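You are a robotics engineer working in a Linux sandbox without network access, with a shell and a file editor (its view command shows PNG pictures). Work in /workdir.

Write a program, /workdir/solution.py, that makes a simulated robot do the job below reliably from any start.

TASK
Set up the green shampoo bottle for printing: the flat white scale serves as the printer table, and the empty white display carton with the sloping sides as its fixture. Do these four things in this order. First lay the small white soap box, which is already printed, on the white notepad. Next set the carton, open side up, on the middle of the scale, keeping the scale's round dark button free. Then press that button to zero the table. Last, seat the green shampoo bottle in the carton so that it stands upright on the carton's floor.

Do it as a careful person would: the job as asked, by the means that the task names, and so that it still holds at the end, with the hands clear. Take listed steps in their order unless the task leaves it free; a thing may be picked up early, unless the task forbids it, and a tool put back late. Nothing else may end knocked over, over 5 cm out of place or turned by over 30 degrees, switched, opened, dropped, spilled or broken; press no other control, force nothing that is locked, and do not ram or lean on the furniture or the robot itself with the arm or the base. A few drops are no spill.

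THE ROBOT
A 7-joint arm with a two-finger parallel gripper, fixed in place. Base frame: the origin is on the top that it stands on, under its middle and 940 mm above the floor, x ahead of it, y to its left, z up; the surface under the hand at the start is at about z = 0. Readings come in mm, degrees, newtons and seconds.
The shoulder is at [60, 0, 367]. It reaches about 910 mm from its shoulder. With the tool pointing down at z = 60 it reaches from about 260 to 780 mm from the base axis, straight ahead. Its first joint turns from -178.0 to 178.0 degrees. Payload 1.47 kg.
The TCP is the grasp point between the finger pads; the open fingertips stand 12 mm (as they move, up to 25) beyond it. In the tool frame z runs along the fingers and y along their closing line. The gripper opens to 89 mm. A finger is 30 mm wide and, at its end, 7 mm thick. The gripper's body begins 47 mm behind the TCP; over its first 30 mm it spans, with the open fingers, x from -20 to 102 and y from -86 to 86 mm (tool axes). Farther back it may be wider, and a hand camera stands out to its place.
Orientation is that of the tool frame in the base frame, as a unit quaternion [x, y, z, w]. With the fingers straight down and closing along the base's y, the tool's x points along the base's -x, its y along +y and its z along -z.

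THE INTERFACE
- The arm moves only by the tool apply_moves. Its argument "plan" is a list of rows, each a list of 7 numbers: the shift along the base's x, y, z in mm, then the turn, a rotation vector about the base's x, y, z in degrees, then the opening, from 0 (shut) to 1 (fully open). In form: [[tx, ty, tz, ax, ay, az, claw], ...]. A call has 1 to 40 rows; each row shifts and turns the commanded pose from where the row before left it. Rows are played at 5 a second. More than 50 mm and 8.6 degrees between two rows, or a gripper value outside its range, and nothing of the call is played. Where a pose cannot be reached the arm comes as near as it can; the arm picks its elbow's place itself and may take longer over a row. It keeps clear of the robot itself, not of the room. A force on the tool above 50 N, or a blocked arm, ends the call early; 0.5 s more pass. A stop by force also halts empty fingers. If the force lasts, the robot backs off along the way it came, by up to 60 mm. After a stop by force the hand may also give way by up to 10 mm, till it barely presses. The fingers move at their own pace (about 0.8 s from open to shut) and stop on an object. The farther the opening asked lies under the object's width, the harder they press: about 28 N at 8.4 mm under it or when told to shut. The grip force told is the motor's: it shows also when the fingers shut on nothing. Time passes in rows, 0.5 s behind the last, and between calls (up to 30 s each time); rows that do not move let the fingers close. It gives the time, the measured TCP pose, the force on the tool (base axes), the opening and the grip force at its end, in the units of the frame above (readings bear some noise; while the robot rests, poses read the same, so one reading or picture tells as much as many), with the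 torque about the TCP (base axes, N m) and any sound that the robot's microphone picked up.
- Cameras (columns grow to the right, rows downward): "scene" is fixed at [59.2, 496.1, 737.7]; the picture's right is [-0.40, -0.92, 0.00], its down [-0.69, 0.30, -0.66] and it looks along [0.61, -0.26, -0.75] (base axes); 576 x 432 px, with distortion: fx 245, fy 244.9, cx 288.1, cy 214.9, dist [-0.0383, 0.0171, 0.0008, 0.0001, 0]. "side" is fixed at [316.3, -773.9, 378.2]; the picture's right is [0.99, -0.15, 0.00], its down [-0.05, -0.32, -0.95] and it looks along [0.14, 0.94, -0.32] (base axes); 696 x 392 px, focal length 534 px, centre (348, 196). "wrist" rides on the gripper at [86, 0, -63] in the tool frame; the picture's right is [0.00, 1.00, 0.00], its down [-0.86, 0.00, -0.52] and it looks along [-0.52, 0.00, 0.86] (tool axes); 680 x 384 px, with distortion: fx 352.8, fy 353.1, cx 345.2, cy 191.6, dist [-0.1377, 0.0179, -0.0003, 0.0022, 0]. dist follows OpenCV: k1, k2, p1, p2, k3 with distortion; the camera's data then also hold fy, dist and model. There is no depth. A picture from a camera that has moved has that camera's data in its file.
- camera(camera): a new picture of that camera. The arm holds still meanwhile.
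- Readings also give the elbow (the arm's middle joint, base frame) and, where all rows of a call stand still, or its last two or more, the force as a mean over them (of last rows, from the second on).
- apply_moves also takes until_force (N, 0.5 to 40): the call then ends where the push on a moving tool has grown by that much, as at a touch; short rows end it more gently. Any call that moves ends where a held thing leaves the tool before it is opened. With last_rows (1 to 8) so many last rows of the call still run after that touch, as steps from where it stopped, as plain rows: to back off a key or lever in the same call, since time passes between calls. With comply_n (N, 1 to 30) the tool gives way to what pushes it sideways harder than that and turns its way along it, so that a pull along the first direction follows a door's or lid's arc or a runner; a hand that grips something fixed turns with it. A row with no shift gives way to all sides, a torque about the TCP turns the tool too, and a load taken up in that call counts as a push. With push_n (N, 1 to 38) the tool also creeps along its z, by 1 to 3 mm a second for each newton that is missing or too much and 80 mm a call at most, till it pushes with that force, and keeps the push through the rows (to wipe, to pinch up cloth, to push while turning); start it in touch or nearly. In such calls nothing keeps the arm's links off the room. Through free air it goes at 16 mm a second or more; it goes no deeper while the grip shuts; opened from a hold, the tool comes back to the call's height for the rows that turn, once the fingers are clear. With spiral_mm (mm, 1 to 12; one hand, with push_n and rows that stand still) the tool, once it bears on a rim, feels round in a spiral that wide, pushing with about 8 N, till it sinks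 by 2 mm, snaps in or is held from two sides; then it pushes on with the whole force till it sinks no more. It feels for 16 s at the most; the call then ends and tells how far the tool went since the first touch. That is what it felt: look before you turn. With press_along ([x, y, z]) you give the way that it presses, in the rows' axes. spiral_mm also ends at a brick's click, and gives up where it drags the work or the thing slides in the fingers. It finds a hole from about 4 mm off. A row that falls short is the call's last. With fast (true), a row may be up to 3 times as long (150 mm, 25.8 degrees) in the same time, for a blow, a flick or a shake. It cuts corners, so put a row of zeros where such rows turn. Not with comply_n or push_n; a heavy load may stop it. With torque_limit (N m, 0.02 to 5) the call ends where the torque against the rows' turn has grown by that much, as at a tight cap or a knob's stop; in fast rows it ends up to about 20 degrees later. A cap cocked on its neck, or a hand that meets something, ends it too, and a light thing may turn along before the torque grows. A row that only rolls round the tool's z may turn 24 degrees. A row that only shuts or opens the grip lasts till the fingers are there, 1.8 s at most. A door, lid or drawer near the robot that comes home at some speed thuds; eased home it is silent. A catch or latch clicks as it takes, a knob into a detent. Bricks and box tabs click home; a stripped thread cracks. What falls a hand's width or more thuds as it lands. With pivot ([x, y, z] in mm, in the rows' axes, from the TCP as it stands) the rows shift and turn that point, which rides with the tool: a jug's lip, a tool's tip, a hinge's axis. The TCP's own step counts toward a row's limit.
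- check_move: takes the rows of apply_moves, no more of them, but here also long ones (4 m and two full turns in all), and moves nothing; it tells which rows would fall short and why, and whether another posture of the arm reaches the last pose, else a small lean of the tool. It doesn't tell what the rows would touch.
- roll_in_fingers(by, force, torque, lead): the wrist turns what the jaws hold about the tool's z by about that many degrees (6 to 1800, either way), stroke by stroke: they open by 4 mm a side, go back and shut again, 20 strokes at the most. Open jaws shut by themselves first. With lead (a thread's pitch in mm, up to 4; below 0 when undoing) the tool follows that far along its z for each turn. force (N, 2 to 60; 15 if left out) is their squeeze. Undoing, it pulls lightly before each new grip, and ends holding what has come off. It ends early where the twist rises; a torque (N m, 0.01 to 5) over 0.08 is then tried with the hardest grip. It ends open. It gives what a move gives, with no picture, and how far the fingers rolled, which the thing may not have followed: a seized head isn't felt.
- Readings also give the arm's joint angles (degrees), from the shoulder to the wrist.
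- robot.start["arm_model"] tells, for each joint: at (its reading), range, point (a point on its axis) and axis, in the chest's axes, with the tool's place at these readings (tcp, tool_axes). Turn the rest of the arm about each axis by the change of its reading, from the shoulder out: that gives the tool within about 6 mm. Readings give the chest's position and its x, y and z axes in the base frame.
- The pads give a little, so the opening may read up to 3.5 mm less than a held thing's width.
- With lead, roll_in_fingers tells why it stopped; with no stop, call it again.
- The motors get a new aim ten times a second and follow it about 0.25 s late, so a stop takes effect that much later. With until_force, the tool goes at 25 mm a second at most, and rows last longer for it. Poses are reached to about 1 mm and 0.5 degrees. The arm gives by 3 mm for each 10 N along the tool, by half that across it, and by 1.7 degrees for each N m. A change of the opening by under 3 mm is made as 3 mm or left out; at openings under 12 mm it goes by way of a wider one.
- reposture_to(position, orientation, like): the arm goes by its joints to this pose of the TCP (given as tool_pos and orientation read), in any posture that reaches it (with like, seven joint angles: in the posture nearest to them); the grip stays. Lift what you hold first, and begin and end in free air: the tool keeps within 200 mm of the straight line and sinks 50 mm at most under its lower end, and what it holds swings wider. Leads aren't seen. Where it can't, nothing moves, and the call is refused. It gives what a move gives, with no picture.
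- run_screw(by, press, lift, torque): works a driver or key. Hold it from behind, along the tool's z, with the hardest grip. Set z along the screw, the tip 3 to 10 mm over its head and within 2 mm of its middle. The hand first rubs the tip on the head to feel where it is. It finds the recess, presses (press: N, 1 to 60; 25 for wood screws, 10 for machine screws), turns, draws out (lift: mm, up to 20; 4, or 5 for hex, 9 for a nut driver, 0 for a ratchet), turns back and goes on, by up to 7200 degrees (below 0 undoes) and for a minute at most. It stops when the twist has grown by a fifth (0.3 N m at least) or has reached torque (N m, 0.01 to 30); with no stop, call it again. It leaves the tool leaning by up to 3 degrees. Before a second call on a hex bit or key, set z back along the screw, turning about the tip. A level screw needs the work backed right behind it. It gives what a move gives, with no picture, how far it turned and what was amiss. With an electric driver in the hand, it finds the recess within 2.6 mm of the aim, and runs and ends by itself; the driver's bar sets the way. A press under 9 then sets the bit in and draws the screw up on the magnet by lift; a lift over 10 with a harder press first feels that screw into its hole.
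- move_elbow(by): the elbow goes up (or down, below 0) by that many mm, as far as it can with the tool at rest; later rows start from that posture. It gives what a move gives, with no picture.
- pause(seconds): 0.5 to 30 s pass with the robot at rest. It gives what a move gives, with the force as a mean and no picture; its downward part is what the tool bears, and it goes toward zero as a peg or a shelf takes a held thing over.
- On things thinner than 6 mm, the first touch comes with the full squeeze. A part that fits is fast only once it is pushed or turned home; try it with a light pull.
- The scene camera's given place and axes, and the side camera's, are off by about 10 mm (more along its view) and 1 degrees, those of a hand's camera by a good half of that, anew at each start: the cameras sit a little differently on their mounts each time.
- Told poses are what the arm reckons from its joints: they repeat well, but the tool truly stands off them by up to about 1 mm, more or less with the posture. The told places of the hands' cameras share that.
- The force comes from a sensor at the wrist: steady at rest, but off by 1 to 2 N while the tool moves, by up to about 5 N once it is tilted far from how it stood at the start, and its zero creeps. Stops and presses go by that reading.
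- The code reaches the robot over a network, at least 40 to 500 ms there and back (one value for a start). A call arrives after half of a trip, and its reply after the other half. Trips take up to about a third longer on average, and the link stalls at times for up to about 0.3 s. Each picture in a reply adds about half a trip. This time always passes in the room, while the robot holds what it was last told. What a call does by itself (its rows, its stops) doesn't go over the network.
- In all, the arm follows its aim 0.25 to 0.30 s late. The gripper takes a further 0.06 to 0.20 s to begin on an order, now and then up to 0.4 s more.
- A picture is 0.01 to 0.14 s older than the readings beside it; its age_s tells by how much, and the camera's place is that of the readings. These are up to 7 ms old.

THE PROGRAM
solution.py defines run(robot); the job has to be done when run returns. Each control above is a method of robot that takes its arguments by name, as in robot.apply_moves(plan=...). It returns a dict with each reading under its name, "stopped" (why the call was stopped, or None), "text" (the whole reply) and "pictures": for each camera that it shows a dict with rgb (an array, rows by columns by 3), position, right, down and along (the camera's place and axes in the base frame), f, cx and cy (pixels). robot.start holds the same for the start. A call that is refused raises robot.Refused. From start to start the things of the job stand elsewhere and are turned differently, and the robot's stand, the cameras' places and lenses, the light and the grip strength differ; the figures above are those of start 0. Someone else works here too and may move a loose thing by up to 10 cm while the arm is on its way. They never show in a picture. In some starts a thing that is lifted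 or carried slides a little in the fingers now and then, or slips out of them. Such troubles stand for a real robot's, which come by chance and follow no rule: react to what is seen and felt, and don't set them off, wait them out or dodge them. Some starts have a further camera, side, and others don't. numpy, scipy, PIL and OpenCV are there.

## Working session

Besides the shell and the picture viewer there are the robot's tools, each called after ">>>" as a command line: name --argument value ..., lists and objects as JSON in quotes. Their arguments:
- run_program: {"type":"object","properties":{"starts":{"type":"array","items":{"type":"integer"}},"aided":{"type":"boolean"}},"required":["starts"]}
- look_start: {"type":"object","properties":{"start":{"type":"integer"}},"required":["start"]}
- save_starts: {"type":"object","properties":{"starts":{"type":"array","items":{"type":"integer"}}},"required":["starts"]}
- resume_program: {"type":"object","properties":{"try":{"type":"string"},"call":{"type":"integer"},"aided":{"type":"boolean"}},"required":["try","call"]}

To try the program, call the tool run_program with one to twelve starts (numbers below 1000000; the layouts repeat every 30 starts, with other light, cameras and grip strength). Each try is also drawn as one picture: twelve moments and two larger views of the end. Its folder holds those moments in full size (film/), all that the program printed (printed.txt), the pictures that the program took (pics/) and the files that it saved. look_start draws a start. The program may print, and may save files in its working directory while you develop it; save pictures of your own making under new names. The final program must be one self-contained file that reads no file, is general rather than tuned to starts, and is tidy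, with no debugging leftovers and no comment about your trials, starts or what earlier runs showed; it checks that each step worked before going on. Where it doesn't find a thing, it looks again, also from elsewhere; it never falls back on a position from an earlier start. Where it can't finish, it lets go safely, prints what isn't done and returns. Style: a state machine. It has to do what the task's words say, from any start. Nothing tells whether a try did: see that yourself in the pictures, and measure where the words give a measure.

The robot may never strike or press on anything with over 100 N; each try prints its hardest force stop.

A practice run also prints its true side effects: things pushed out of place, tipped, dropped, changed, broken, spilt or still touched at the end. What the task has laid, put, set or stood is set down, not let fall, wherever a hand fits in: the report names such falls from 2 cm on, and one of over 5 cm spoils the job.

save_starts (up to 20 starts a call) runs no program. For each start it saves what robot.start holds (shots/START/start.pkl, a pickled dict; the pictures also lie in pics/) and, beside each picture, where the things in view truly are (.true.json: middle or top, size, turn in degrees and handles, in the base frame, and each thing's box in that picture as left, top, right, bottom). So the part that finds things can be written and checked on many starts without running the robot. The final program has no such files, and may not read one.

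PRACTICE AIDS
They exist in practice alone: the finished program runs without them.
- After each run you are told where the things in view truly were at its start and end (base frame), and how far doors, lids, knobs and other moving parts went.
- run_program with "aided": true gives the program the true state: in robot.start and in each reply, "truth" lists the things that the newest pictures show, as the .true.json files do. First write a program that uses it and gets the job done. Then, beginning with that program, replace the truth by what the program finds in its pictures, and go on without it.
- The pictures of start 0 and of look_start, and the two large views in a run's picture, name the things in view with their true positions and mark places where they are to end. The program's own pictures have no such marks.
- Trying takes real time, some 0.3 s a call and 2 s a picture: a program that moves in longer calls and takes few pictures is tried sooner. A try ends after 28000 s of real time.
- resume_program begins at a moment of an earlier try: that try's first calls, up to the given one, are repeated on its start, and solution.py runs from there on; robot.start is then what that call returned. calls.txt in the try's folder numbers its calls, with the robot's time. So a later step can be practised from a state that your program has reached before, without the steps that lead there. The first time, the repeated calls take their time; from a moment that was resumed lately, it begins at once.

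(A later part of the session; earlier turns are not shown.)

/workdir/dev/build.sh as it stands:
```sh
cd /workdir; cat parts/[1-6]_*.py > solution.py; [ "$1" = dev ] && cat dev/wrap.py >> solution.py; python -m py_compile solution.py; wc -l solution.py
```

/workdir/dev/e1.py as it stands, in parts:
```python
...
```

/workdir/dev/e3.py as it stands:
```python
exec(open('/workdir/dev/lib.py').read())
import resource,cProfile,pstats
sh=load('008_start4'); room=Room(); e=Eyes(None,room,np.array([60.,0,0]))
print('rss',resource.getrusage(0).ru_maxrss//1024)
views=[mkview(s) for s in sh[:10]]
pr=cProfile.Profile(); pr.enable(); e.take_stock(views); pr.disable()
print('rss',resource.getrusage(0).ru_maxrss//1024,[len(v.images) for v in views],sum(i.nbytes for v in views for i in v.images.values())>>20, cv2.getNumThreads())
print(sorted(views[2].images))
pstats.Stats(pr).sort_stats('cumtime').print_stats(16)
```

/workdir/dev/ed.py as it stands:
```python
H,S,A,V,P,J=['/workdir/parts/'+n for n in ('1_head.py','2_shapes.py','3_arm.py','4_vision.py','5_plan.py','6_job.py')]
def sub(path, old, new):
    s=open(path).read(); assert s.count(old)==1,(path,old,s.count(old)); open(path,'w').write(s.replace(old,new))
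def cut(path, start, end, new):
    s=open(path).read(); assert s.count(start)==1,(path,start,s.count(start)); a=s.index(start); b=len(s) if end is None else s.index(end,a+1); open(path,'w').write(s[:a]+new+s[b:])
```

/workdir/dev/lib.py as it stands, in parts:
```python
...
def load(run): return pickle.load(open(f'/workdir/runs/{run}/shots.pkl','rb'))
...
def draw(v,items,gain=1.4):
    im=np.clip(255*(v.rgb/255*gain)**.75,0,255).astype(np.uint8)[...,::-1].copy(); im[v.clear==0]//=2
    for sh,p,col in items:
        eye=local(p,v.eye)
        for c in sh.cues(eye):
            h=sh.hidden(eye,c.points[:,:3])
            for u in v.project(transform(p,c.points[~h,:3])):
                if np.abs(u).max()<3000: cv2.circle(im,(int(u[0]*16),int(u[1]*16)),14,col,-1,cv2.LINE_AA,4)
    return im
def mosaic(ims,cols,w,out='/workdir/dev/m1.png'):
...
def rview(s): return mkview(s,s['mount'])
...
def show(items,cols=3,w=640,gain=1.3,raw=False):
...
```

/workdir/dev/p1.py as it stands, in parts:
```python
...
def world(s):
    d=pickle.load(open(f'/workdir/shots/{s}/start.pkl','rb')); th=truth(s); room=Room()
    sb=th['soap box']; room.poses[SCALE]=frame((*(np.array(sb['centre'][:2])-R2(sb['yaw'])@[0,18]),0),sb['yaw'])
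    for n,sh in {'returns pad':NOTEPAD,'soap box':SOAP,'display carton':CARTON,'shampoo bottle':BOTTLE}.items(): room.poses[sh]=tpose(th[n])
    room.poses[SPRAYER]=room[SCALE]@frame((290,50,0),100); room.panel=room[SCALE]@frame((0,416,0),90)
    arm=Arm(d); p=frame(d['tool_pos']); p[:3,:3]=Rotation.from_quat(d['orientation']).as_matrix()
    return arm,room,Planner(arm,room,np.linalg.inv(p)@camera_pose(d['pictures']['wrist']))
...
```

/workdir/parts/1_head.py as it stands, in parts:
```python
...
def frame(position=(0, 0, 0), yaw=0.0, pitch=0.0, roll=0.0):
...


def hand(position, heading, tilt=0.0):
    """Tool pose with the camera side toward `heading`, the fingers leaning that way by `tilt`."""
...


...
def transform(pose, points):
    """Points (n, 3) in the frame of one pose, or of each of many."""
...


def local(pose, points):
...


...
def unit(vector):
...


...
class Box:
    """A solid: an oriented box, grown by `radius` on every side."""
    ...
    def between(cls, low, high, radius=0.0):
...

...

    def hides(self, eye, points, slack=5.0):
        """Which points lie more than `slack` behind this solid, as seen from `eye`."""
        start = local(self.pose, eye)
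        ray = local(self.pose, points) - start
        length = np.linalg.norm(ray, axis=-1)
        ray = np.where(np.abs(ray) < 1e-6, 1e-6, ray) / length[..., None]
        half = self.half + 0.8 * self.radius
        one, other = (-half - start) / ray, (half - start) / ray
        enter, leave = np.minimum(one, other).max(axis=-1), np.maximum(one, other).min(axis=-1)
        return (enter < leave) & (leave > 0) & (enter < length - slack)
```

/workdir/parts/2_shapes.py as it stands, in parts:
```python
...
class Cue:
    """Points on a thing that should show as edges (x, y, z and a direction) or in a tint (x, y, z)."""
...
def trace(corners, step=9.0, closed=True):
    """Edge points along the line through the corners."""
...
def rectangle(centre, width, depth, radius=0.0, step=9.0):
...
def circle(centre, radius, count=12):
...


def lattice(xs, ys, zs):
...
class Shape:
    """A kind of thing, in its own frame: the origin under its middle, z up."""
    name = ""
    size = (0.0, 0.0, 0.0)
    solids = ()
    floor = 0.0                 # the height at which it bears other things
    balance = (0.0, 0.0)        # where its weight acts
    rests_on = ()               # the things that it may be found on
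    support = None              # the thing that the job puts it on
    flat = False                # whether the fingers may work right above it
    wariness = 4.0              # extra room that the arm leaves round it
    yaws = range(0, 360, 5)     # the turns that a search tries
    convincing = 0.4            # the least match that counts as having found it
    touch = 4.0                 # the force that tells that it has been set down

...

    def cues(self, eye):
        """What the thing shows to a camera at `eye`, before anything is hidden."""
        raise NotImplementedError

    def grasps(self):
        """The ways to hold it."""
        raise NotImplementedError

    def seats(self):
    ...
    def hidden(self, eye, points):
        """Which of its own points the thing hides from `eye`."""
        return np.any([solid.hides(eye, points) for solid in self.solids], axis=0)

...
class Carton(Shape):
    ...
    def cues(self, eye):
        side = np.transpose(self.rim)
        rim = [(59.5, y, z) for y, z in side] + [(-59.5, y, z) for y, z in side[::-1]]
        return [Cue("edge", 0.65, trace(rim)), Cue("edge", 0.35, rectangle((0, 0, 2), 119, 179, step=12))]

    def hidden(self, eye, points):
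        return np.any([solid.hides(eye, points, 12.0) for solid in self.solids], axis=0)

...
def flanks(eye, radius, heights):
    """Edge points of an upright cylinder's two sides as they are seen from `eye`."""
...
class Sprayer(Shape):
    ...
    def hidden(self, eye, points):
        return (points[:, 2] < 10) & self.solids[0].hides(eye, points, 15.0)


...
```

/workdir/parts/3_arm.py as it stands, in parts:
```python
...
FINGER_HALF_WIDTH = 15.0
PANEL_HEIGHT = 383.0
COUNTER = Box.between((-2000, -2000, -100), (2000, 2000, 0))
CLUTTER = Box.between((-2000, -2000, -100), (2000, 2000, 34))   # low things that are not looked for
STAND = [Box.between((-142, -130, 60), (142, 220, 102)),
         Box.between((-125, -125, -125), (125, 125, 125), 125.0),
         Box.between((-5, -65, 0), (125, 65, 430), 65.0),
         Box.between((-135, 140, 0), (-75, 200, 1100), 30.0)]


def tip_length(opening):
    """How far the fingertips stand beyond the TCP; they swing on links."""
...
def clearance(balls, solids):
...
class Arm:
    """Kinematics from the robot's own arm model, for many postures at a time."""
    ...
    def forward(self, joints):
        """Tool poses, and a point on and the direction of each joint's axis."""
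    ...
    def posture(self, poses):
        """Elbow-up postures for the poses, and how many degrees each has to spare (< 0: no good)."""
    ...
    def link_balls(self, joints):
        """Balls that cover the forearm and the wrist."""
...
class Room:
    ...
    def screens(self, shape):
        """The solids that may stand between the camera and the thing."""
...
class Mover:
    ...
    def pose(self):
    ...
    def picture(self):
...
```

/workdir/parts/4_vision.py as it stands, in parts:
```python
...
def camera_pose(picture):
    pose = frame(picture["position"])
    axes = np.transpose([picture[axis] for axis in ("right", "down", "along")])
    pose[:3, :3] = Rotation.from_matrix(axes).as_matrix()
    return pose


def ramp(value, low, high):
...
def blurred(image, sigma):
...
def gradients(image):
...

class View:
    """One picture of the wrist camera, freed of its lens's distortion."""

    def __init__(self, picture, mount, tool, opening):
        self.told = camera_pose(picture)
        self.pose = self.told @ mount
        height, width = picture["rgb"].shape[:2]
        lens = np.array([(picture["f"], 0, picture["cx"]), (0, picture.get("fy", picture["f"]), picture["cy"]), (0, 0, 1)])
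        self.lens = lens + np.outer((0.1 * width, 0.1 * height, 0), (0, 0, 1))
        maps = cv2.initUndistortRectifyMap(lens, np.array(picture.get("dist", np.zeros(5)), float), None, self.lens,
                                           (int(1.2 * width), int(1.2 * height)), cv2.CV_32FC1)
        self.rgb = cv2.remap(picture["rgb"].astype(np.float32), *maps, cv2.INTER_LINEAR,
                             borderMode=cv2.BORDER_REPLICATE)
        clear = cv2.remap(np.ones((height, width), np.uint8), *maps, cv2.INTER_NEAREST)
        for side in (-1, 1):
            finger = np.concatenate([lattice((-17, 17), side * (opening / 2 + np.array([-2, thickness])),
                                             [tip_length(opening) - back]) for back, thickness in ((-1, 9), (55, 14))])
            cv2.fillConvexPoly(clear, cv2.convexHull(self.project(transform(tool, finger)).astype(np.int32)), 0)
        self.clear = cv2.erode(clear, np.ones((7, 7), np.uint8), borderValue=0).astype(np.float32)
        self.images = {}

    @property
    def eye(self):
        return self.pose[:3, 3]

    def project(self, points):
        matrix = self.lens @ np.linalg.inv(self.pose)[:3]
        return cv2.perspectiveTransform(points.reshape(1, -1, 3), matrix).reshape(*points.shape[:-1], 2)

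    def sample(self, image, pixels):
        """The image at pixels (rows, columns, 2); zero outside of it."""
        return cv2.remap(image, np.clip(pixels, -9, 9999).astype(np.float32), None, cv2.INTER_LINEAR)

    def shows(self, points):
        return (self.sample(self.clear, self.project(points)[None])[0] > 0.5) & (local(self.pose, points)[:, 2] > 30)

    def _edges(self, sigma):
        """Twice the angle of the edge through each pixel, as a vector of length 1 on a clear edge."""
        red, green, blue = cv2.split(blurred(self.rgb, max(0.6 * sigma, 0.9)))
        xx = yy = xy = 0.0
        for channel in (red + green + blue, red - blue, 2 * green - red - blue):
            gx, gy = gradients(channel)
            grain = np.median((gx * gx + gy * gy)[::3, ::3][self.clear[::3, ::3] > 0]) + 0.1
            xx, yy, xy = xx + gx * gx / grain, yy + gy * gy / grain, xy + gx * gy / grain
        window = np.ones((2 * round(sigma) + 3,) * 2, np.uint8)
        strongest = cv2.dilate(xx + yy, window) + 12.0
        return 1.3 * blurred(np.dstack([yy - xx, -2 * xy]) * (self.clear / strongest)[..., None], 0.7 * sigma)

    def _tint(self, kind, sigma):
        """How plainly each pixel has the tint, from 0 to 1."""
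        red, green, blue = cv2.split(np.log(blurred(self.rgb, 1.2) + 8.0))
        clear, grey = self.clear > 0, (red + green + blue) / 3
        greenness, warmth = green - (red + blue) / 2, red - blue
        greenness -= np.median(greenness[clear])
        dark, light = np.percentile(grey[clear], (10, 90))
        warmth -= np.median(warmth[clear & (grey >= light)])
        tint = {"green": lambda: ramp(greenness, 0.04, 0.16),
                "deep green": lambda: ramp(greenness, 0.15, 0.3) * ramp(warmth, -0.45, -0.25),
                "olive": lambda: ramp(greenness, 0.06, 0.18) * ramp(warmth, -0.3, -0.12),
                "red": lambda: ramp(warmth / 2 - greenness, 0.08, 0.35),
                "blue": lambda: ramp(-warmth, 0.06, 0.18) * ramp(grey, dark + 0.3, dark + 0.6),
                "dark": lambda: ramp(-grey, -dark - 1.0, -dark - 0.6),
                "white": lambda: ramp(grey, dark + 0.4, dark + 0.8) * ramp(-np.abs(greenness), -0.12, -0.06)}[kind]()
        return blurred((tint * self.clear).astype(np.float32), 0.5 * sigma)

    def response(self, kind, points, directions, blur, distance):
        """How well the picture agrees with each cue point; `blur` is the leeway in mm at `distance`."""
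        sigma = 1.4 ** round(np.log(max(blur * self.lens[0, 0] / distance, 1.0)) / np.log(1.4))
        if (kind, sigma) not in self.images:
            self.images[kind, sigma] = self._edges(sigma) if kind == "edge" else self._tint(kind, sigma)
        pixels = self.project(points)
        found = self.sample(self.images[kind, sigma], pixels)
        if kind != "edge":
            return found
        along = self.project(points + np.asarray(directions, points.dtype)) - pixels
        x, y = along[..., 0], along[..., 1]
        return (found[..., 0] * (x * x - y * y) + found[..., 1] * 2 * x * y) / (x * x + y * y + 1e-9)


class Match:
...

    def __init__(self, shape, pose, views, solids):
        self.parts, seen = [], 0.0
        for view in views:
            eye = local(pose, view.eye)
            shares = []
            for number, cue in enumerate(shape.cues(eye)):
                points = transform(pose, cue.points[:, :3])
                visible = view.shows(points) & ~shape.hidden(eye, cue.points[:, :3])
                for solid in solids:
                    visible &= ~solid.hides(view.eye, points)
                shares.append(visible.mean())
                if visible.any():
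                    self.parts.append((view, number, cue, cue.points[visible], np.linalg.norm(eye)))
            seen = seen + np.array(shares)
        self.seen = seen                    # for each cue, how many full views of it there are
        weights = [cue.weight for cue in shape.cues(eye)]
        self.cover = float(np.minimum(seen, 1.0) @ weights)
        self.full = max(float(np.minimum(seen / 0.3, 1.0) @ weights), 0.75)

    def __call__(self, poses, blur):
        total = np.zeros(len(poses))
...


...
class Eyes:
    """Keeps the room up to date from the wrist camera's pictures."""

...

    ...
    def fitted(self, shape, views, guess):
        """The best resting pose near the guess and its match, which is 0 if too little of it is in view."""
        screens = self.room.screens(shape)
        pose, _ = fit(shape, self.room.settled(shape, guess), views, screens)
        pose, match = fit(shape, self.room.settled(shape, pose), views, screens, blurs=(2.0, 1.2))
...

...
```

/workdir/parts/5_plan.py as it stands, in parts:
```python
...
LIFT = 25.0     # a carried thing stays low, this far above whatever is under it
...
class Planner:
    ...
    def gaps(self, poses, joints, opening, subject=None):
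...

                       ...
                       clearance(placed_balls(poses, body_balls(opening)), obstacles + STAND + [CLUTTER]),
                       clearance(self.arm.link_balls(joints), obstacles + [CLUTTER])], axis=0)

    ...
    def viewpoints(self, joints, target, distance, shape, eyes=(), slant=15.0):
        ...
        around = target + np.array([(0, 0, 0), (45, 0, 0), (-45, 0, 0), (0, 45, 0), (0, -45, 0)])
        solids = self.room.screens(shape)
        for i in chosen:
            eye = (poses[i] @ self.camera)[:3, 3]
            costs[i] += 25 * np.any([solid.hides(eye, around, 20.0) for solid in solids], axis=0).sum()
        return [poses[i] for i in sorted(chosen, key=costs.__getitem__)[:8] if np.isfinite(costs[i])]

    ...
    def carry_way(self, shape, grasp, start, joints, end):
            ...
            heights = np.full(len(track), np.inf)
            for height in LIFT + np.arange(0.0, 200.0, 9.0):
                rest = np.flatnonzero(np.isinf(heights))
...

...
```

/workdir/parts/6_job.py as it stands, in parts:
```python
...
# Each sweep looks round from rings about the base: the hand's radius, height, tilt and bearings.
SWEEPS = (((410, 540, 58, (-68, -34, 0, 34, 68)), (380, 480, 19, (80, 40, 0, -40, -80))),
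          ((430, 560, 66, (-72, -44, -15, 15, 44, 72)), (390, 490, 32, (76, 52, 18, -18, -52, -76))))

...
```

```bash
cd /workdir; python - <<'E'
exec(open('/workdir/dev/ed.py').read())
# cues built once
sub(S,'''        """What the thing shows to a camera at `eye`, before anything is hidden."""
        raise NotImplementedError''','''        """What the thing shows to a camera at `eye`, before anything is hidden."""
        return self.marks''')
sub(S,'''    solids = ()
''','''    solids = ()
    marks = ()                  # its cues
''')
sub(S,'''
    def cues(self, eye):
        return [Cue("edge", 0.6, rectangle((0, 0, 16), 170, 220, 22, step=12)),
                Cue("edge", 0.25, rectangle(self.display, *self.display_size, step=7)),
                Cue("edge", 0.15, circle(np.subtract(self.button, (0, 0, 1.5)), self.button_radius))]
''','''    marks = (Cue("edge", 0.6, rectangle((0, 0, 16), 170, 220, 22, step=12)),
             Cue("edge", 0.25, rectangle(display, *display_size, step=7)),
             Cue("edge", 0.15, circle(np.subtract(button, (0, 0, 1.5)), button_radius)))
''')
sub(S,'''
    def cues(self, eye):
        return [Cue("edge", 0.65, rectangle((0, 0, 5), 105, 148)),
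                Cue("red", 0.35, lattice(np.linspace(-46, 46, 12), [70], [6]))]
''','''    marks = (Cue("edge", 0.65, rectangle((0, 0, 5), 105, 148)),
             Cue("red", 0.35, lattice(np.linspace(-46, 46, 12), [70], [6])))
''')
sub(S,'''
    def cues(self, eye):
        return [Cue("edge", 0.5, rectangle((0, 0, 32.5), 90, 59.5, step=6)),
                Cue("edge", 0.2, rectangle((0, 0, 1), 90, 59.5)),
                Cue("edge", 0.1, trace([(-42, -18, 34), (42, -18, 34)], closed=False)),
                Cue("blue", 0.2, np.r_[lattice(np.linspace(-40, 40, 9), (-20, -26), [34]),
                                       lattice(np.linspace(-28, 28, 9), [-2], [34])])]
''','''    marks = (Cue("edge", 0.5, rectangle((0, 0, 32.5), 90, 59.5, step=6)),
             Cue("edge", 0.2, rectangle((0, 0, 1), 90, 59.5)),
             Cue("edge", 0.1, trace([(-42, -18, 34), (42, -18, 34)], closed=False)),
             Cue("blue", 0.2, np.r_[lattice(np.linspace(-40, 40, 9), (-20, -26), [34]),
                                    lattice(np.linspace(-28, 28, 9), [-2], [34])]))
''')
sub(S,'''
    def cues(self, eye):
        side = np.transpose(self.rim)
        rim = [(59.5, y, z) for y, z in side] + [(-59.5, y, z) for y, z in side[::-1]]
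        return [Cue("edge", 0.65, trace(rim)), Cue("edge", 0.35, rectangle((0, 0, 2), 119, 179, step=12))]
''','''        side = np.transpose(self.rim)
        rim = [(59.5, y, z) for y, z in side] + [(-59.5, y, z) for y, z in side[::-1]]
        self.marks = (Cue("edge", 0.65, trace(rim)), Cue("edge", 0.35, rectangle((0, 0, 2), 119, 179, step=12)))
''')
sub(S,'''
    def cues(self, eye):
        cap = np.concatenate([circle((0, 0, z), 8.5, 6)[:, :3] for z in (156, 168, 179)])
        body = np.concatenate([circle((0, 0, z), 18, 4)[:, :3] for z in range(20, 130, 15)])
        return [Cue("edge", 0.5, np.r_[circle((0, 0, 181.5), 11.8, 16), flanks(eye, 12, range(154, 182, 6))]),
                Cue("olive", 0.3, cap), Cue("green", 0.2, body)]
''','''    top = circle((0, 0, 181.5), 11.8, 16)
    marks = (Cue("olive", 0.3, np.concatenate([circle((0, 0, z), 8.5, 6)[:, :3] for z in (156, 168, 179)])),
             Cue("green", 0.2, np.concatenate([circle((0, 0, z), 18, 4)[:, :3] for z in range(20, 130, 15)])))

    def cues(self, eye):
        return (Cue("edge", 0.5, np.r_[self.top, flanks(eye, 12, range(154, 182, 6))]), *self.marks)
''')
sub(S,'''
    def cues(self, eye):
        return [Cue("edge", 0.25, rectangle((0, 0, 3), 104, 56, 24)),
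                Cue("dark", 0.15, rectangle((0, 0, 0), 130, 80, 36, step=20)[:, :3]),
                Cue("white", 0.25, np.r_[lattice((-40, 0, 40), (-14, 14), (24, 64, 104)),
                                         lattice((-45, -25, -5, 15), (-5, 5), [258])]),
                Cue("deep green", 0.35, np.r_[lattice((-8, 8), (-8, 8), (198, 208)), lattice([-64], (-3, 3), [254])])]
''','''    marks = (Cue("edge", 0.25, rectangle((0, 0, 3), 104, 56, 24)),
             Cue("dark", 0.15, rectangle((0, 0, 0), 130, 80, 36, step=20)[:, :3]),
             Cue("white", 0.25, np.r_[lattice((-40, 0, 40), (-14, 14), (24, 64, 104)),
                                      lattice((-45, -25, -5, 15), (-5, 5), [258])]),
             Cue("deep green", 0.35, np.r_[lattice((-8, 8), (-8, 8), (198, 208)), lattice([-64], (-3, 3), [254])]))
''')
cut(V,"class View:","    def __call__(self, poses, blur)",'''class View:
    """One picture of the wrist camera, freed of its lens's distortion."""

    def __init__(self, picture, mount, tool, opening):
        self.told = camera_pose(picture)
        self.pose = self.told @ mount
        height, width = picture["rgb"].shape[:2]
        lens = np.array([(picture["f"], 0, picture["cx"]),
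                         (0, picture.get("fy", picture["f"]), picture["cy"]), (0, 0, 1)])
        self.lens = lens + np.outer((0.1 * width, 0.1 * height, 0), (0, 0, 1))
        maps = cv2.initUndistortRectifyMap(lens, np.array(picture.get("dist", np.zeros(5)), float), None, self.lens,
                                           (int(1.2 * width), int(1.2 * height)), cv2.CV_32FC1)
        self.rgb = cv2.remap(np.uint8(picture["rgb"]), *maps, cv2.INTER_LINEAR, borderMode=cv2.BORDER_REPLICATE)
        clear = cv2.remap(np.ones((height, width), np.uint8), *maps, cv2.INTER_NEAREST)
        for side in (-1, 1):
            finger = np.concatenate([lattice((-17, 17), side * (opening / 2 + np.array([-2, thickness])),
                                             [tip_length(opening) - back]) for back, thickness in ((-1, 9), (55, 14))])
            cv2.fillConvexPoly(clear, cv2.convexHull(self.project(transform(tool, finger)).astype(np.int32)), 0)
        self.clear = cv2.erode(clear, np.ones((7, 7), np.uint8), borderValue=0)
        self.images = {}

    @property
    def eye(self):
        return self.pose[:3, 3]

    def project(self, points):
        matrix = self.lens @ np.linalg.inv(self.pose)[:3]
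        return cv2.perspectiveTransform(points.reshape(1, -1, 3), matrix).reshape(*points.shape[:-1], 2)

    @staticmethod
    def sample(image, pixels):
        """The image at pixels (rows, columns, 2); zero outside of it."""
        return np.float32(cv2.remap(image, np.float32(np.clip(pixels, -9, 9999)), None, cv2.INTER_LINEAR))

    def shows(self, points):
        return (self.sample(self.clear, self.project(points)[None])[0] > 0) & (local(self.pose, points)[:, 2] > 30)

    def _edges(self, sigma):
        """Twice the angle of the edge through each pixel, as a vector of length 1 on a clear edge."""
        red, green, blue = cv2.split(blurred(np.float32(self.rgb), max(0.6 * sigma, 0.9)))
        xx = yy = xy = 0.0
        for channel in (red + green + blue, red - blue, 2 * green - red - blue):
            gx, gy = gradients(channel)
            grain = np.median((gx * gx + gy * gy)[::3, ::3][self.clear[::3, ::3] > 0]) + 0.1
            xx, yy, xy = xx + gx * gx / grain, yy + gy * gy / grain, xy + gx * gy / grain
        window = np.ones((2 * round(sigma) + 3,) * 2, np.uint8)
        strongest = cv2.dilate(xx + yy, window) + 12.0
        return 1.3 * blurred(np.dstack([yy - xx, -2 * xy]) * (self.clear / strongest)[..., None], 0.7 * sigma)

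    def _tint(self, kind):
        """How plainly each pixel has the tint, from 0 to 1."""
        red, green, blue = cv2.split(np.log(blurred(np.float32(self.rgb), 1.2) + 8.0))
        clear, grey = self.clear > 0, (red + green + blue) / 3
        greenness, warmth = green - (red + blue) / 2, red - blue
        greenness -= np.median(greenness[clear][::7])
        dark, light = map(float, np.percentile(grey[clear][::7], (10, 90)))
        warmth -= np.median(warmth[clear & (grey >= light)])
        tints = {"green": lambda: ramp(greenness, 0.04, 0.16),
                 "deep green": lambda: ramp(greenness, 0.15, 0.3) * ramp(warmth, -0.45, -0.25),
                 "olive": lambda: ramp(greenness, 0.06, 0.18) * ramp(warmth, -0.3, -0.12),
                 "red": lambda: ramp(warmth / 2 - greenness, 0.08, 0.35),
                 "blue": lambda: ramp(-warmth, 0.06, 0.18) * ramp(grey, dark + 0.3, dark + 0.6),
                 "dark": lambda: ramp(-grey, -dark - 1.0, -dark - 0.6),
                 "white": lambda: ramp(grey, dark + 0.4, dark + 0.8) * ramp(-np.abs(greenness), -0.12, -0.06)}
        return tints[kind]() * self.clear

    def image(self, kind, sigma):
        """The picture's evidence of one kind, in 255ths so that many can be kept."""
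        if (kind, sigma) not in self.images:
            if kind == "edge":
                self.images[kind, sigma] = np.int16(255 * self._edges(sigma))
            elif sigma:
                self.images[kind, sigma] = blurred(self.image(kind, 0), 0.5 * sigma)
            else:
                self.images[kind, sigma] = np.uint8(255 * self._tint(kind))
        return self.images[kind, sigma]

    def response(self, kind, points, directions, blur, distance):
        """How well the picture agrees with each cue point; `blur` is the leeway in mm at `distance`."""
        sigma = 1.4 ** round(np.log(max(blur * self.lens[0, 0] / distance, 1.0)) / np.log(1.4))
        pixels = self.project(points)
        found = self.sample(self.image(kind, sigma), pixels) / 255
        if kind != "edge":
            return found
        along = self.project(points + np.asarray(directions, points.dtype)) - pixels
        x, y = along[..., 0], along[..., 1]
        return (found[..., 0] * (x * x - y * y) + found[..., 1] * 2 * x * y) / (x * x + y * y + 1e-9)


class Match:
    """Rates poses of a shape near `pose` by the cues that the views should show of it."""

    def __init__(self, shape, pose, views, screens):
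        self.parts, self.seen = [], 0.0         # seen: for each cue, how many full views of it there are
        for view in views:
            eye = local(pose, view.eye)
            cues = shape.cues(eye)
            own = np.concatenate([cue.points[:, :3] for cue in cues])
            points = transform(pose, own)
            visible = view.shows(points)
            if visible.any():
                visible &= ~shape.hidden(eye, own) & ~hidden_by(screens, view.eye, points)
            masks = np.split(visible, np.cumsum([len(cue.points) for cue in cues])[:-1])
            self.seen = self.seen + np.array([mask.mean() for mask in masks])
            self.parts += [(view, number, cue, cue.points[mask], np.linalg.norm(eye))
                           for number, (cue, mask) in enumerate(zip(cues, masks)) if mask.any()]
        weights = [cue.weight for cue in cues]
        self.cover = float(np.minimum(self.seen, 1.0) @ weights)
        self.full = max(float(np.minimum(self.seen / 0.3, 1.0) @ weights), 0.75)

''')
cut(H,"    def hides(self",None,'''

def hidden_by(solids, eye, points, slack=5.0):
    """Which points lie more than `slack` behind one of the solids, as seen from `eye`."""
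    inverse = np.linalg.inv([solid.pose for solid in solids])
    half = np.array([solid.half + 0.8 * solid.radius for solid in solids])[:, None]
    start = transform(inverse, [eye])
    ray = unit(transform(inverse, points) - start)
    ray[np.abs(ray) < 1e-6] = 1e-6
    one, other = (-half - start) / ray, (half - start) / ray
    enter, leave = np.minimum(one, other).max(axis=-1), np.maximum(one, other).min(axis=-1)
    return ((enter < leave) & (leave > 0) & (enter < np.linalg.norm(points - eye, axis=-1) - slack)).any(axis=0)
'''[1:])
sub(S,"np.any([solid.hides(eye, points) for solid in self.solids], axis=0)","hidden_by(self.solids, eye, points)")
sub(S,"np.any([solid.hides(eye, points, 12.0) for solid in self.solids], axis=0)","hidden_by(self.solids, eye, points, 12.0)")
sub(S,"self.solids[0].hides(eye, points, 15.0)","hidden_by(self.solids[:1], eye, points, 15.0)")
sub(P,"np.any([solid.hides(eye, around, 20.0) for solid in solids], axis=0).sum()","hidden_by(screens, eye, around, 20.0).sum()")
sub(P,"solids = self.room.screens(shape)","screens = self.room.screens(shape)")
s=open(V).read().replace("views, solids","views, screens"); open(V,'w').write(s)
sub(P,"for height in LIFT + np.arange(0.0, 200.0, 9.0):","for height in np.arange(CLUTTER_HEIGHT + 10.0 if bulge else LIFT, 225.0, 9.0):")
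sub(A,"CLUTTER = Box.between((-2000, -2000, -100), (2000, 2000, 34))   # low things that are not looked for\n","CLUTTER = Box.between((-2000, -2000, -100), (2000, 2000, CLUTTER_HEIGHT))\n")
sub(A,"PANEL_HEIGHT = 383.0\n","PANEL_HEIGHT = 383.0\nCLUTTER_HEIGHT = 34.0       # low things are not looked for, but passed over\n")
E
python dev/e3.py | cut -c1-130 | grep -v '^$' | head -16;  python dev/e1.py "['006_start1']"; python - <<'E'
exec(open('/workdir/dev/lib.py').read())
show([('008_start8',i) for i in (17,33)]+[('008_start4',i) for i in (19,20,23,24)],3,600)
E
grep "find" runs/008_start4/dev.txt | awk '{if ($(NF>0)) print}' | grep -E "m 0\.[0-4]" | cut -c1-120
```

```text
rss 128
rss 446 [31, 33, 33, 33, 31, 37, 36, 38, 35, 30] 183 2
[('blue', 0), ('blue', 1.0), ('blue', 1.9599999999999997), ('dark', 0), ('dark', 1.0), ('dark', 1.4), ('dark', 1.9599999999999997)
         2943238 function calls (2942798 primitive calls) in 41.705 seconds
   Ordered by: cumulative time
   List reduced from 422 to 16 due to restriction <16>
   ncalls  tottime  percall  cumtime  percall filename:lineno(function)
       17    8.015    0.471   30.534    1.796 <string>:810(search)
     9026    3.672    0.000   15.724    0.002 <string>:744(response)
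       69    0.648    0.009   13.485    0.195 <string>:817(evidence)
  397/352    0.001    0.000    9.446    0.027 {built-in method builtins.any}
        2    0.000    0.000    9.445    4.722 <string>:1006(<genexpr>)
        1    0.000    0.000    9.445    9.445 <string>:938(align)
        1    0.001    0.001    9.445    9.445 <string>:875(calibrate)
       81    0.080    0.001    6.436    0.079 <string>:789(fit)
   321030    5.740    0.000    5.740    0.000 {scaleAdd}
006_start1 38s [-415. -408.    0.]
    scale d [ 1.2 -0.2  0. ] yaw   0.2 tilt 0.0
    spray bottle d [5.2 0.9 0. ] yaw   2.1 tilt 0.0
    shampoo bottle d [ 1.5 -0.1  0. ] yaw  22.0 tilt 0.0
    carton d [3.6 0.9 0. ] yaw   0.3 tilt 0.0
    notepad d [ 1.5 -0.   0. ] yaw   0.0 tilt 0.0
    soap box d [ 0.4 -0.4 -0. ] yaw  -0.4 tilt 0.0
 183.1    find notepad #18 n1 False m 0.48 cov 0.22 at [258 100   0] err [1 2 0] 0
 203.7    find soap box #19 n1 True m 0.48 cov 0.80 at [260 100   6] err [2 1 0] 0
 211.9    find soap box #20 n2 True m 0.43 cov 0.84 at [259 101   6] err [1 2 0] 0
 240.9    find carton #23 n1 True m 0.48 cov 0.99 at [686  71   0] err [ 2  0 -1] 0
 250.5    find carton #24 n2 True m 0.44 cov 1.00 at [687  74   0] err [3 3 0] 0
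 261.7    find carton #25 n1 True m 0.45 cov 0.85 at [686  73   0] err [2 2 0] 0
 287.6    find scale #27 n1 False m 0.12 cov 0.04 at [ 517 -190    0] err [1 1 0] 0
 307.7    find carton #28 n1 True m 0.48 cov 0.90 at [ 533 -175   18] err [3 0 0] 0
 414.6    find carton #38 n1 True m 0.49 cov 0.58 at [ 531 -177   18] err [ 1 -2  0] 0
 489.0    find carton #44 n2 True m 0.48 cov 1.00 at [ 530 -173   18] err [0 2 0] 0Traceback (most recent call last):
  File "<stdin>", line 2, in <module>
  File "<string>", line 36, in show
  File "<string>", line 20, in draw
  File "<string>", line 694, in project
AttributeError: 'NoneType' object has no attribute 'reshape'
```

View /workdir/dev/m1.png

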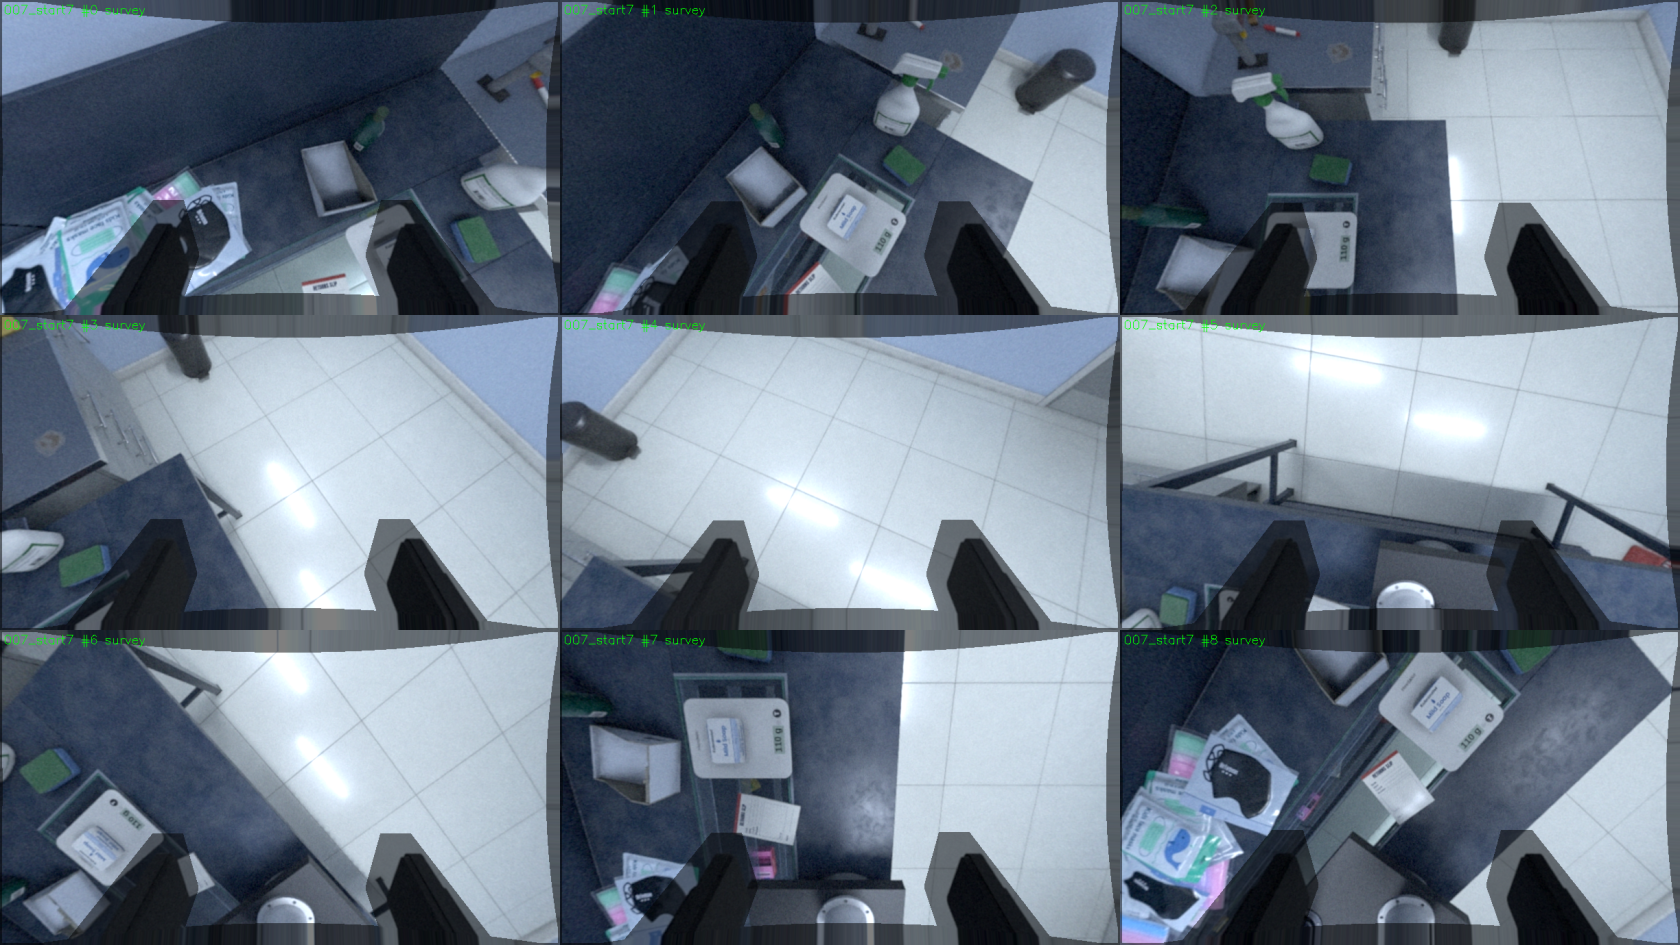

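```bash
cd /workdir; python - <<'E'
exec(open('/workdir/dev/ed.py').read())
sub('/workdir/dev/lib.py',"            for u in v.project(transform(p,c.points[~h,:3])):","            if h.all(): continue\n            for u in v.project(transform(p,c.points[~h,:3])):")
exec(open('/workdir/dev/lib.py').read())
arm=Arm(pickle.load(open('/workdir/shots/0/start.pkl','rb')))
for r,z,t in ((410,540,58),(400,530,50),(410,620,50),(410,660,50),(420,600,46),(420,680,58),(380,480,19),(400,500,19),(400,520,32)):
    P=np.array([hand(transform(frame(arm.base,a),[(r,0,z)])[0],a,t) for a in (0,-34,-45,-68,-80)]); j,sp=arm.posture(P)
    print(r,z,t,j[0].round(),sp[0].round(),'pole gap',clearance(arm.link_balls(j),STAND[3:]).round(),'elbow',arm.forward(j)[1][0,3].round())
for run in ('008_start11','008_start8','008_start4'):
    print([s['read']['elbow'] for s in load(run)[:10] if s['read']['elbow'][1]>60])
for s in range(0,20,3):
    d=pickle.load(open(f'/workdir/shots/{s}/start.pkl','rb')); print(s,d['pictures']['scene']['position'],end='; ')
E
```

```text
410 540 58 [  0. -50.   0. 151.  -0.  21.   0.] 13.0 pole gap [ 57. -51. -69. -21.  18.] elbow [-131.    0.  596.]
400 530 50 [  0. -49.   0. 147.  -0.  33.   0.] 25.0 pole gap [ 56. -49. -66. -20.  18.] elbow [-128.    0.  598.]
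410 620 50 [  0. -43.   0. 129.  -0.  45.   0.] 37.0 pole gap [ 55. -31. -41.  -9.  22.] elbow [-103.    0.  616.]
410 660 50 [  0. -41.   0. 120.  -0.  50.   0.] 42.0 pole gap [ 56. -21. -29.  -3.  25.] elbow [-91.   0. 623.]
420 600 46 [  0. -40.   0. 128.  -0.  46.   0.] 38.0 pole gap [ 56. -19. -27.  -1.  26.] elbow [-89.   0. 625.]
420 680 58 [  0. -42.   0. 124.  -0.  40.   0.] 32.0 pole gap [ 55. -26. -35.  -6.  24.] elbow [-97.   0. 620.]
380 480 19 [  0. -34.   0. 129.  -0.  66.   0.] 50.0 pole gap [61.  7.  2. 19. 38.] elbow [-60.   0. 640.]
400 500 19 [  0. -29.   0. 122.  -0.  68.   0.] 57.0 pole gap [68. 27. 24. 36. 50.] elbow [-38.   0. 648.]
400 520 32 [  0. -38.   0. 131.  -0.  55.   0.] 47.0 pole gap [ 57. -12. -19.   4.  29.] elbow [-81.   0. 629.]
[[-90.1, 134.9, 586.0], [-99.1, 106.2, 595.9], [32.1, 117.0, 639.2]]
[[-88.1, 136.0, 586.0], [-98.2, 106.9, 595.9], [33.1, 117.0, 639.0]]
[[-77.9, 143.0, 589.1], [-122.0, 64.9, 592.9], [33.0, 116.9, 639.1]]
0 [ 59.2 496.1 737.7]; 3 [  46.7 -638.7  739.7]; 6 [ 50.5 637.9 580. ]; 9 [  58.1 -494.6  737.5]; 12 [399.7 491.  576.9]; 15 [397.4 636.9 742. ]; 18 [ 228.  -491.5  579.4]; 
```

View /workdir/runs/008_start8/film.png

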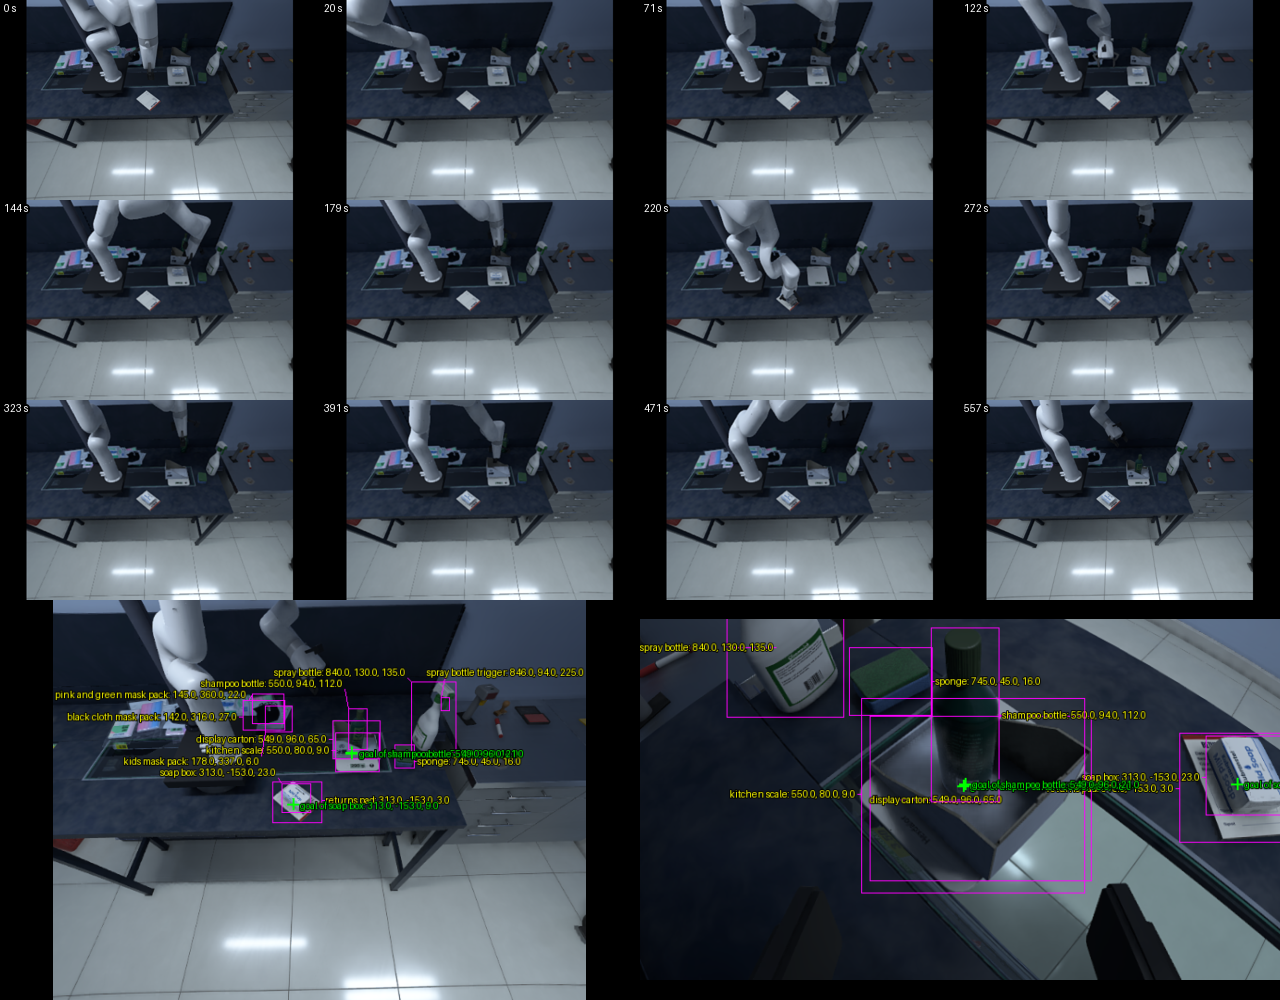

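```bash
cd /workdir; python - <<'E'
exec(open('/workdir/dev/lib.py').read())
arm=Arm(pickle.load(open('/workdir/shots/0/start.pkl','rb')))
for r,z,t in ((420,660,44),(425,700,44),(425,640,40),(425,720,48),(425,760,52),(400,500,19),(410,520,24),(420,560,30)):
    P=np.array([hand(transform(frame(arm.base,a),[(r,0,z)])[0],a,t) for a in (0,-34,-45,-68,-80)]); j,sp=arm.posture(P)
    print(r,z,t,j[0].round(),sp[0].round(),'pole gap',clearance(arm.link_balls(j),STAND[3:]).round(),'elbow',arm.forward(j)[1][0,3].round())
# where is the mast?  show views that contain it
sh=load('008_start8'); ims=[]
for run in ('008_start8','008_start4','008_start12','007_start6'):
  for i,s in enumerate(load(run)):
    v=rview(s); pts=np.array([(-105,170,z) for z in (110,200,300,400)],float)
    if v.shows(pts)[:2].all() and len(ims)<4:
        im=draw(v,[],1.6)
        for u in v.project(pts): cv2.circle(im,tuple(map(int,u)),4,(0,0,255),-1)
        ims.append(im)
print(len(ims)); mosaic(ims,2,600)
E
```

```text
420 660 44 [  0. -35.   0. 113.  -0.  58.   0.] 50.0 pole gap [60.  3. -3. 15. 36.] elbow [-65.   0. 637.]
425 700 44 [  0. -30.   0. 103.  -0.  64.   0.] 56.0 pole gap [66. 22. 19. 31. 47.] elbow [-43.   0. 646.]
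425 640 40 [  0. -33.   0. 112.  -0.  60.   0.] 52.0 pole gap [62. 12.  7. 23. 41.] elbow [-55.   0. 642.]
425 720 48 [  0. -31.   0. 103.  -0.  61.   0.] 53.0 pole gap [64. 18. 14. 28. 44.] elbow [-48.   0. 644.]
425 760 52 [  0. -30.   0.  97.  -0.  61.   0.] 53.0 pole gap [67. 24. 21. 33. 48.] elbow [-41.   0. 647.]
400 500 19 [  0. -29.   0. 122.  -0.  68.   0.] 57.0 pole gap [68. 27. 24. 36. 50.] elbow [-38.   0. 648.]
410 520 24 [  0. -31.   0. 122.  -0.  65.   0.] 57.0 pole gap [66. 22. 18. 31. 47.] elbow [-44.   0. 646.]
420 560 30 [  0. -31.   0. 119.  -0.  62.   0.] 54.0 pole gap [64. 18. 14. 28. 44.] elbow [-48.   0. 644.]
4
```

View /workdir/dev/m1.png

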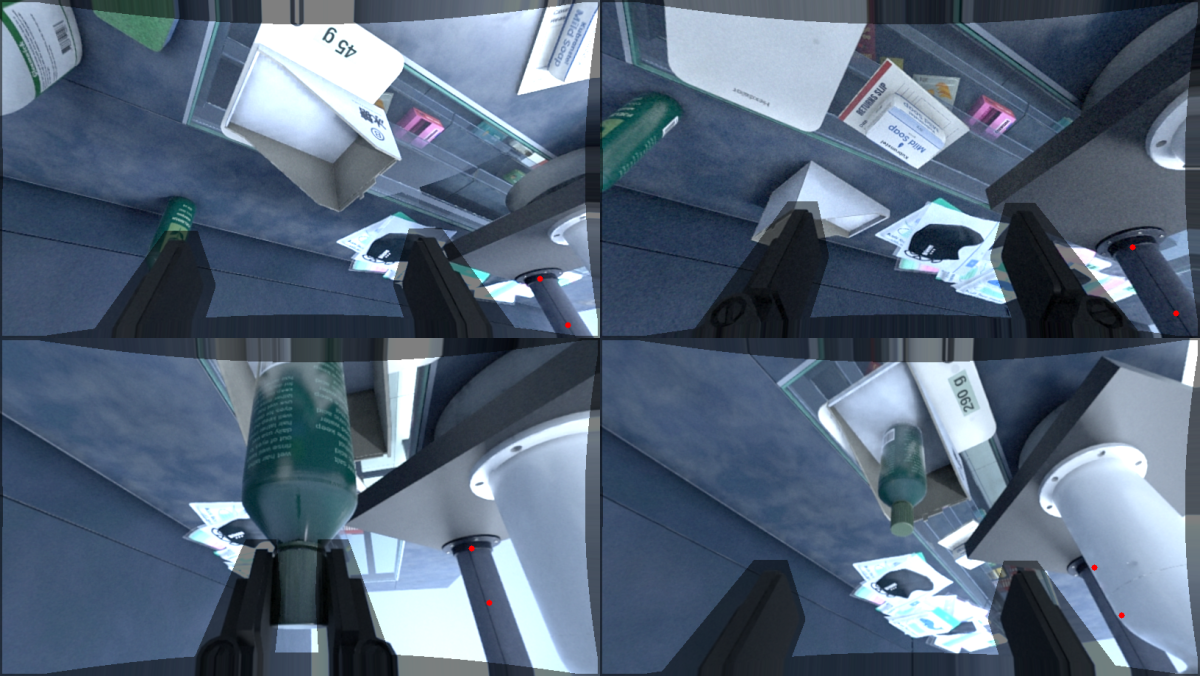

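```bash
cd /workdir; python - <<'E'
exec(open('/workdir/dev/ed.py').read())
sub(A,'''STAND = [Box''','''MAST = Box.between((-135, 140, 0), (-75, 200, 1100), 30.0)
STAND = [Box''')
sub(A,''',
         Box.between((-135, 140, 0), (-75, 200, 1100), 30.0)]''',", MAST]")
sub(P,"obstacles + [CLUTTER])], axis=0)","obstacles + [CLUTTER, MAST])], axis=0)")
sub(J,"(410, 540, 58, (-68, -34, 0, 34, 68)), (380, 480, 19,","(425, 700, 44, (-68, -34, 0, 34, 68)), (400, 500, 19,")
sub(J,"(430, 560, 66, (-72","(425, 760, 52, (-72")
sub(J,"(390, 490, 32,","(420, 560, 30,")
E
bash dev/build.sh dev
```

```text
1641 solution.py
```

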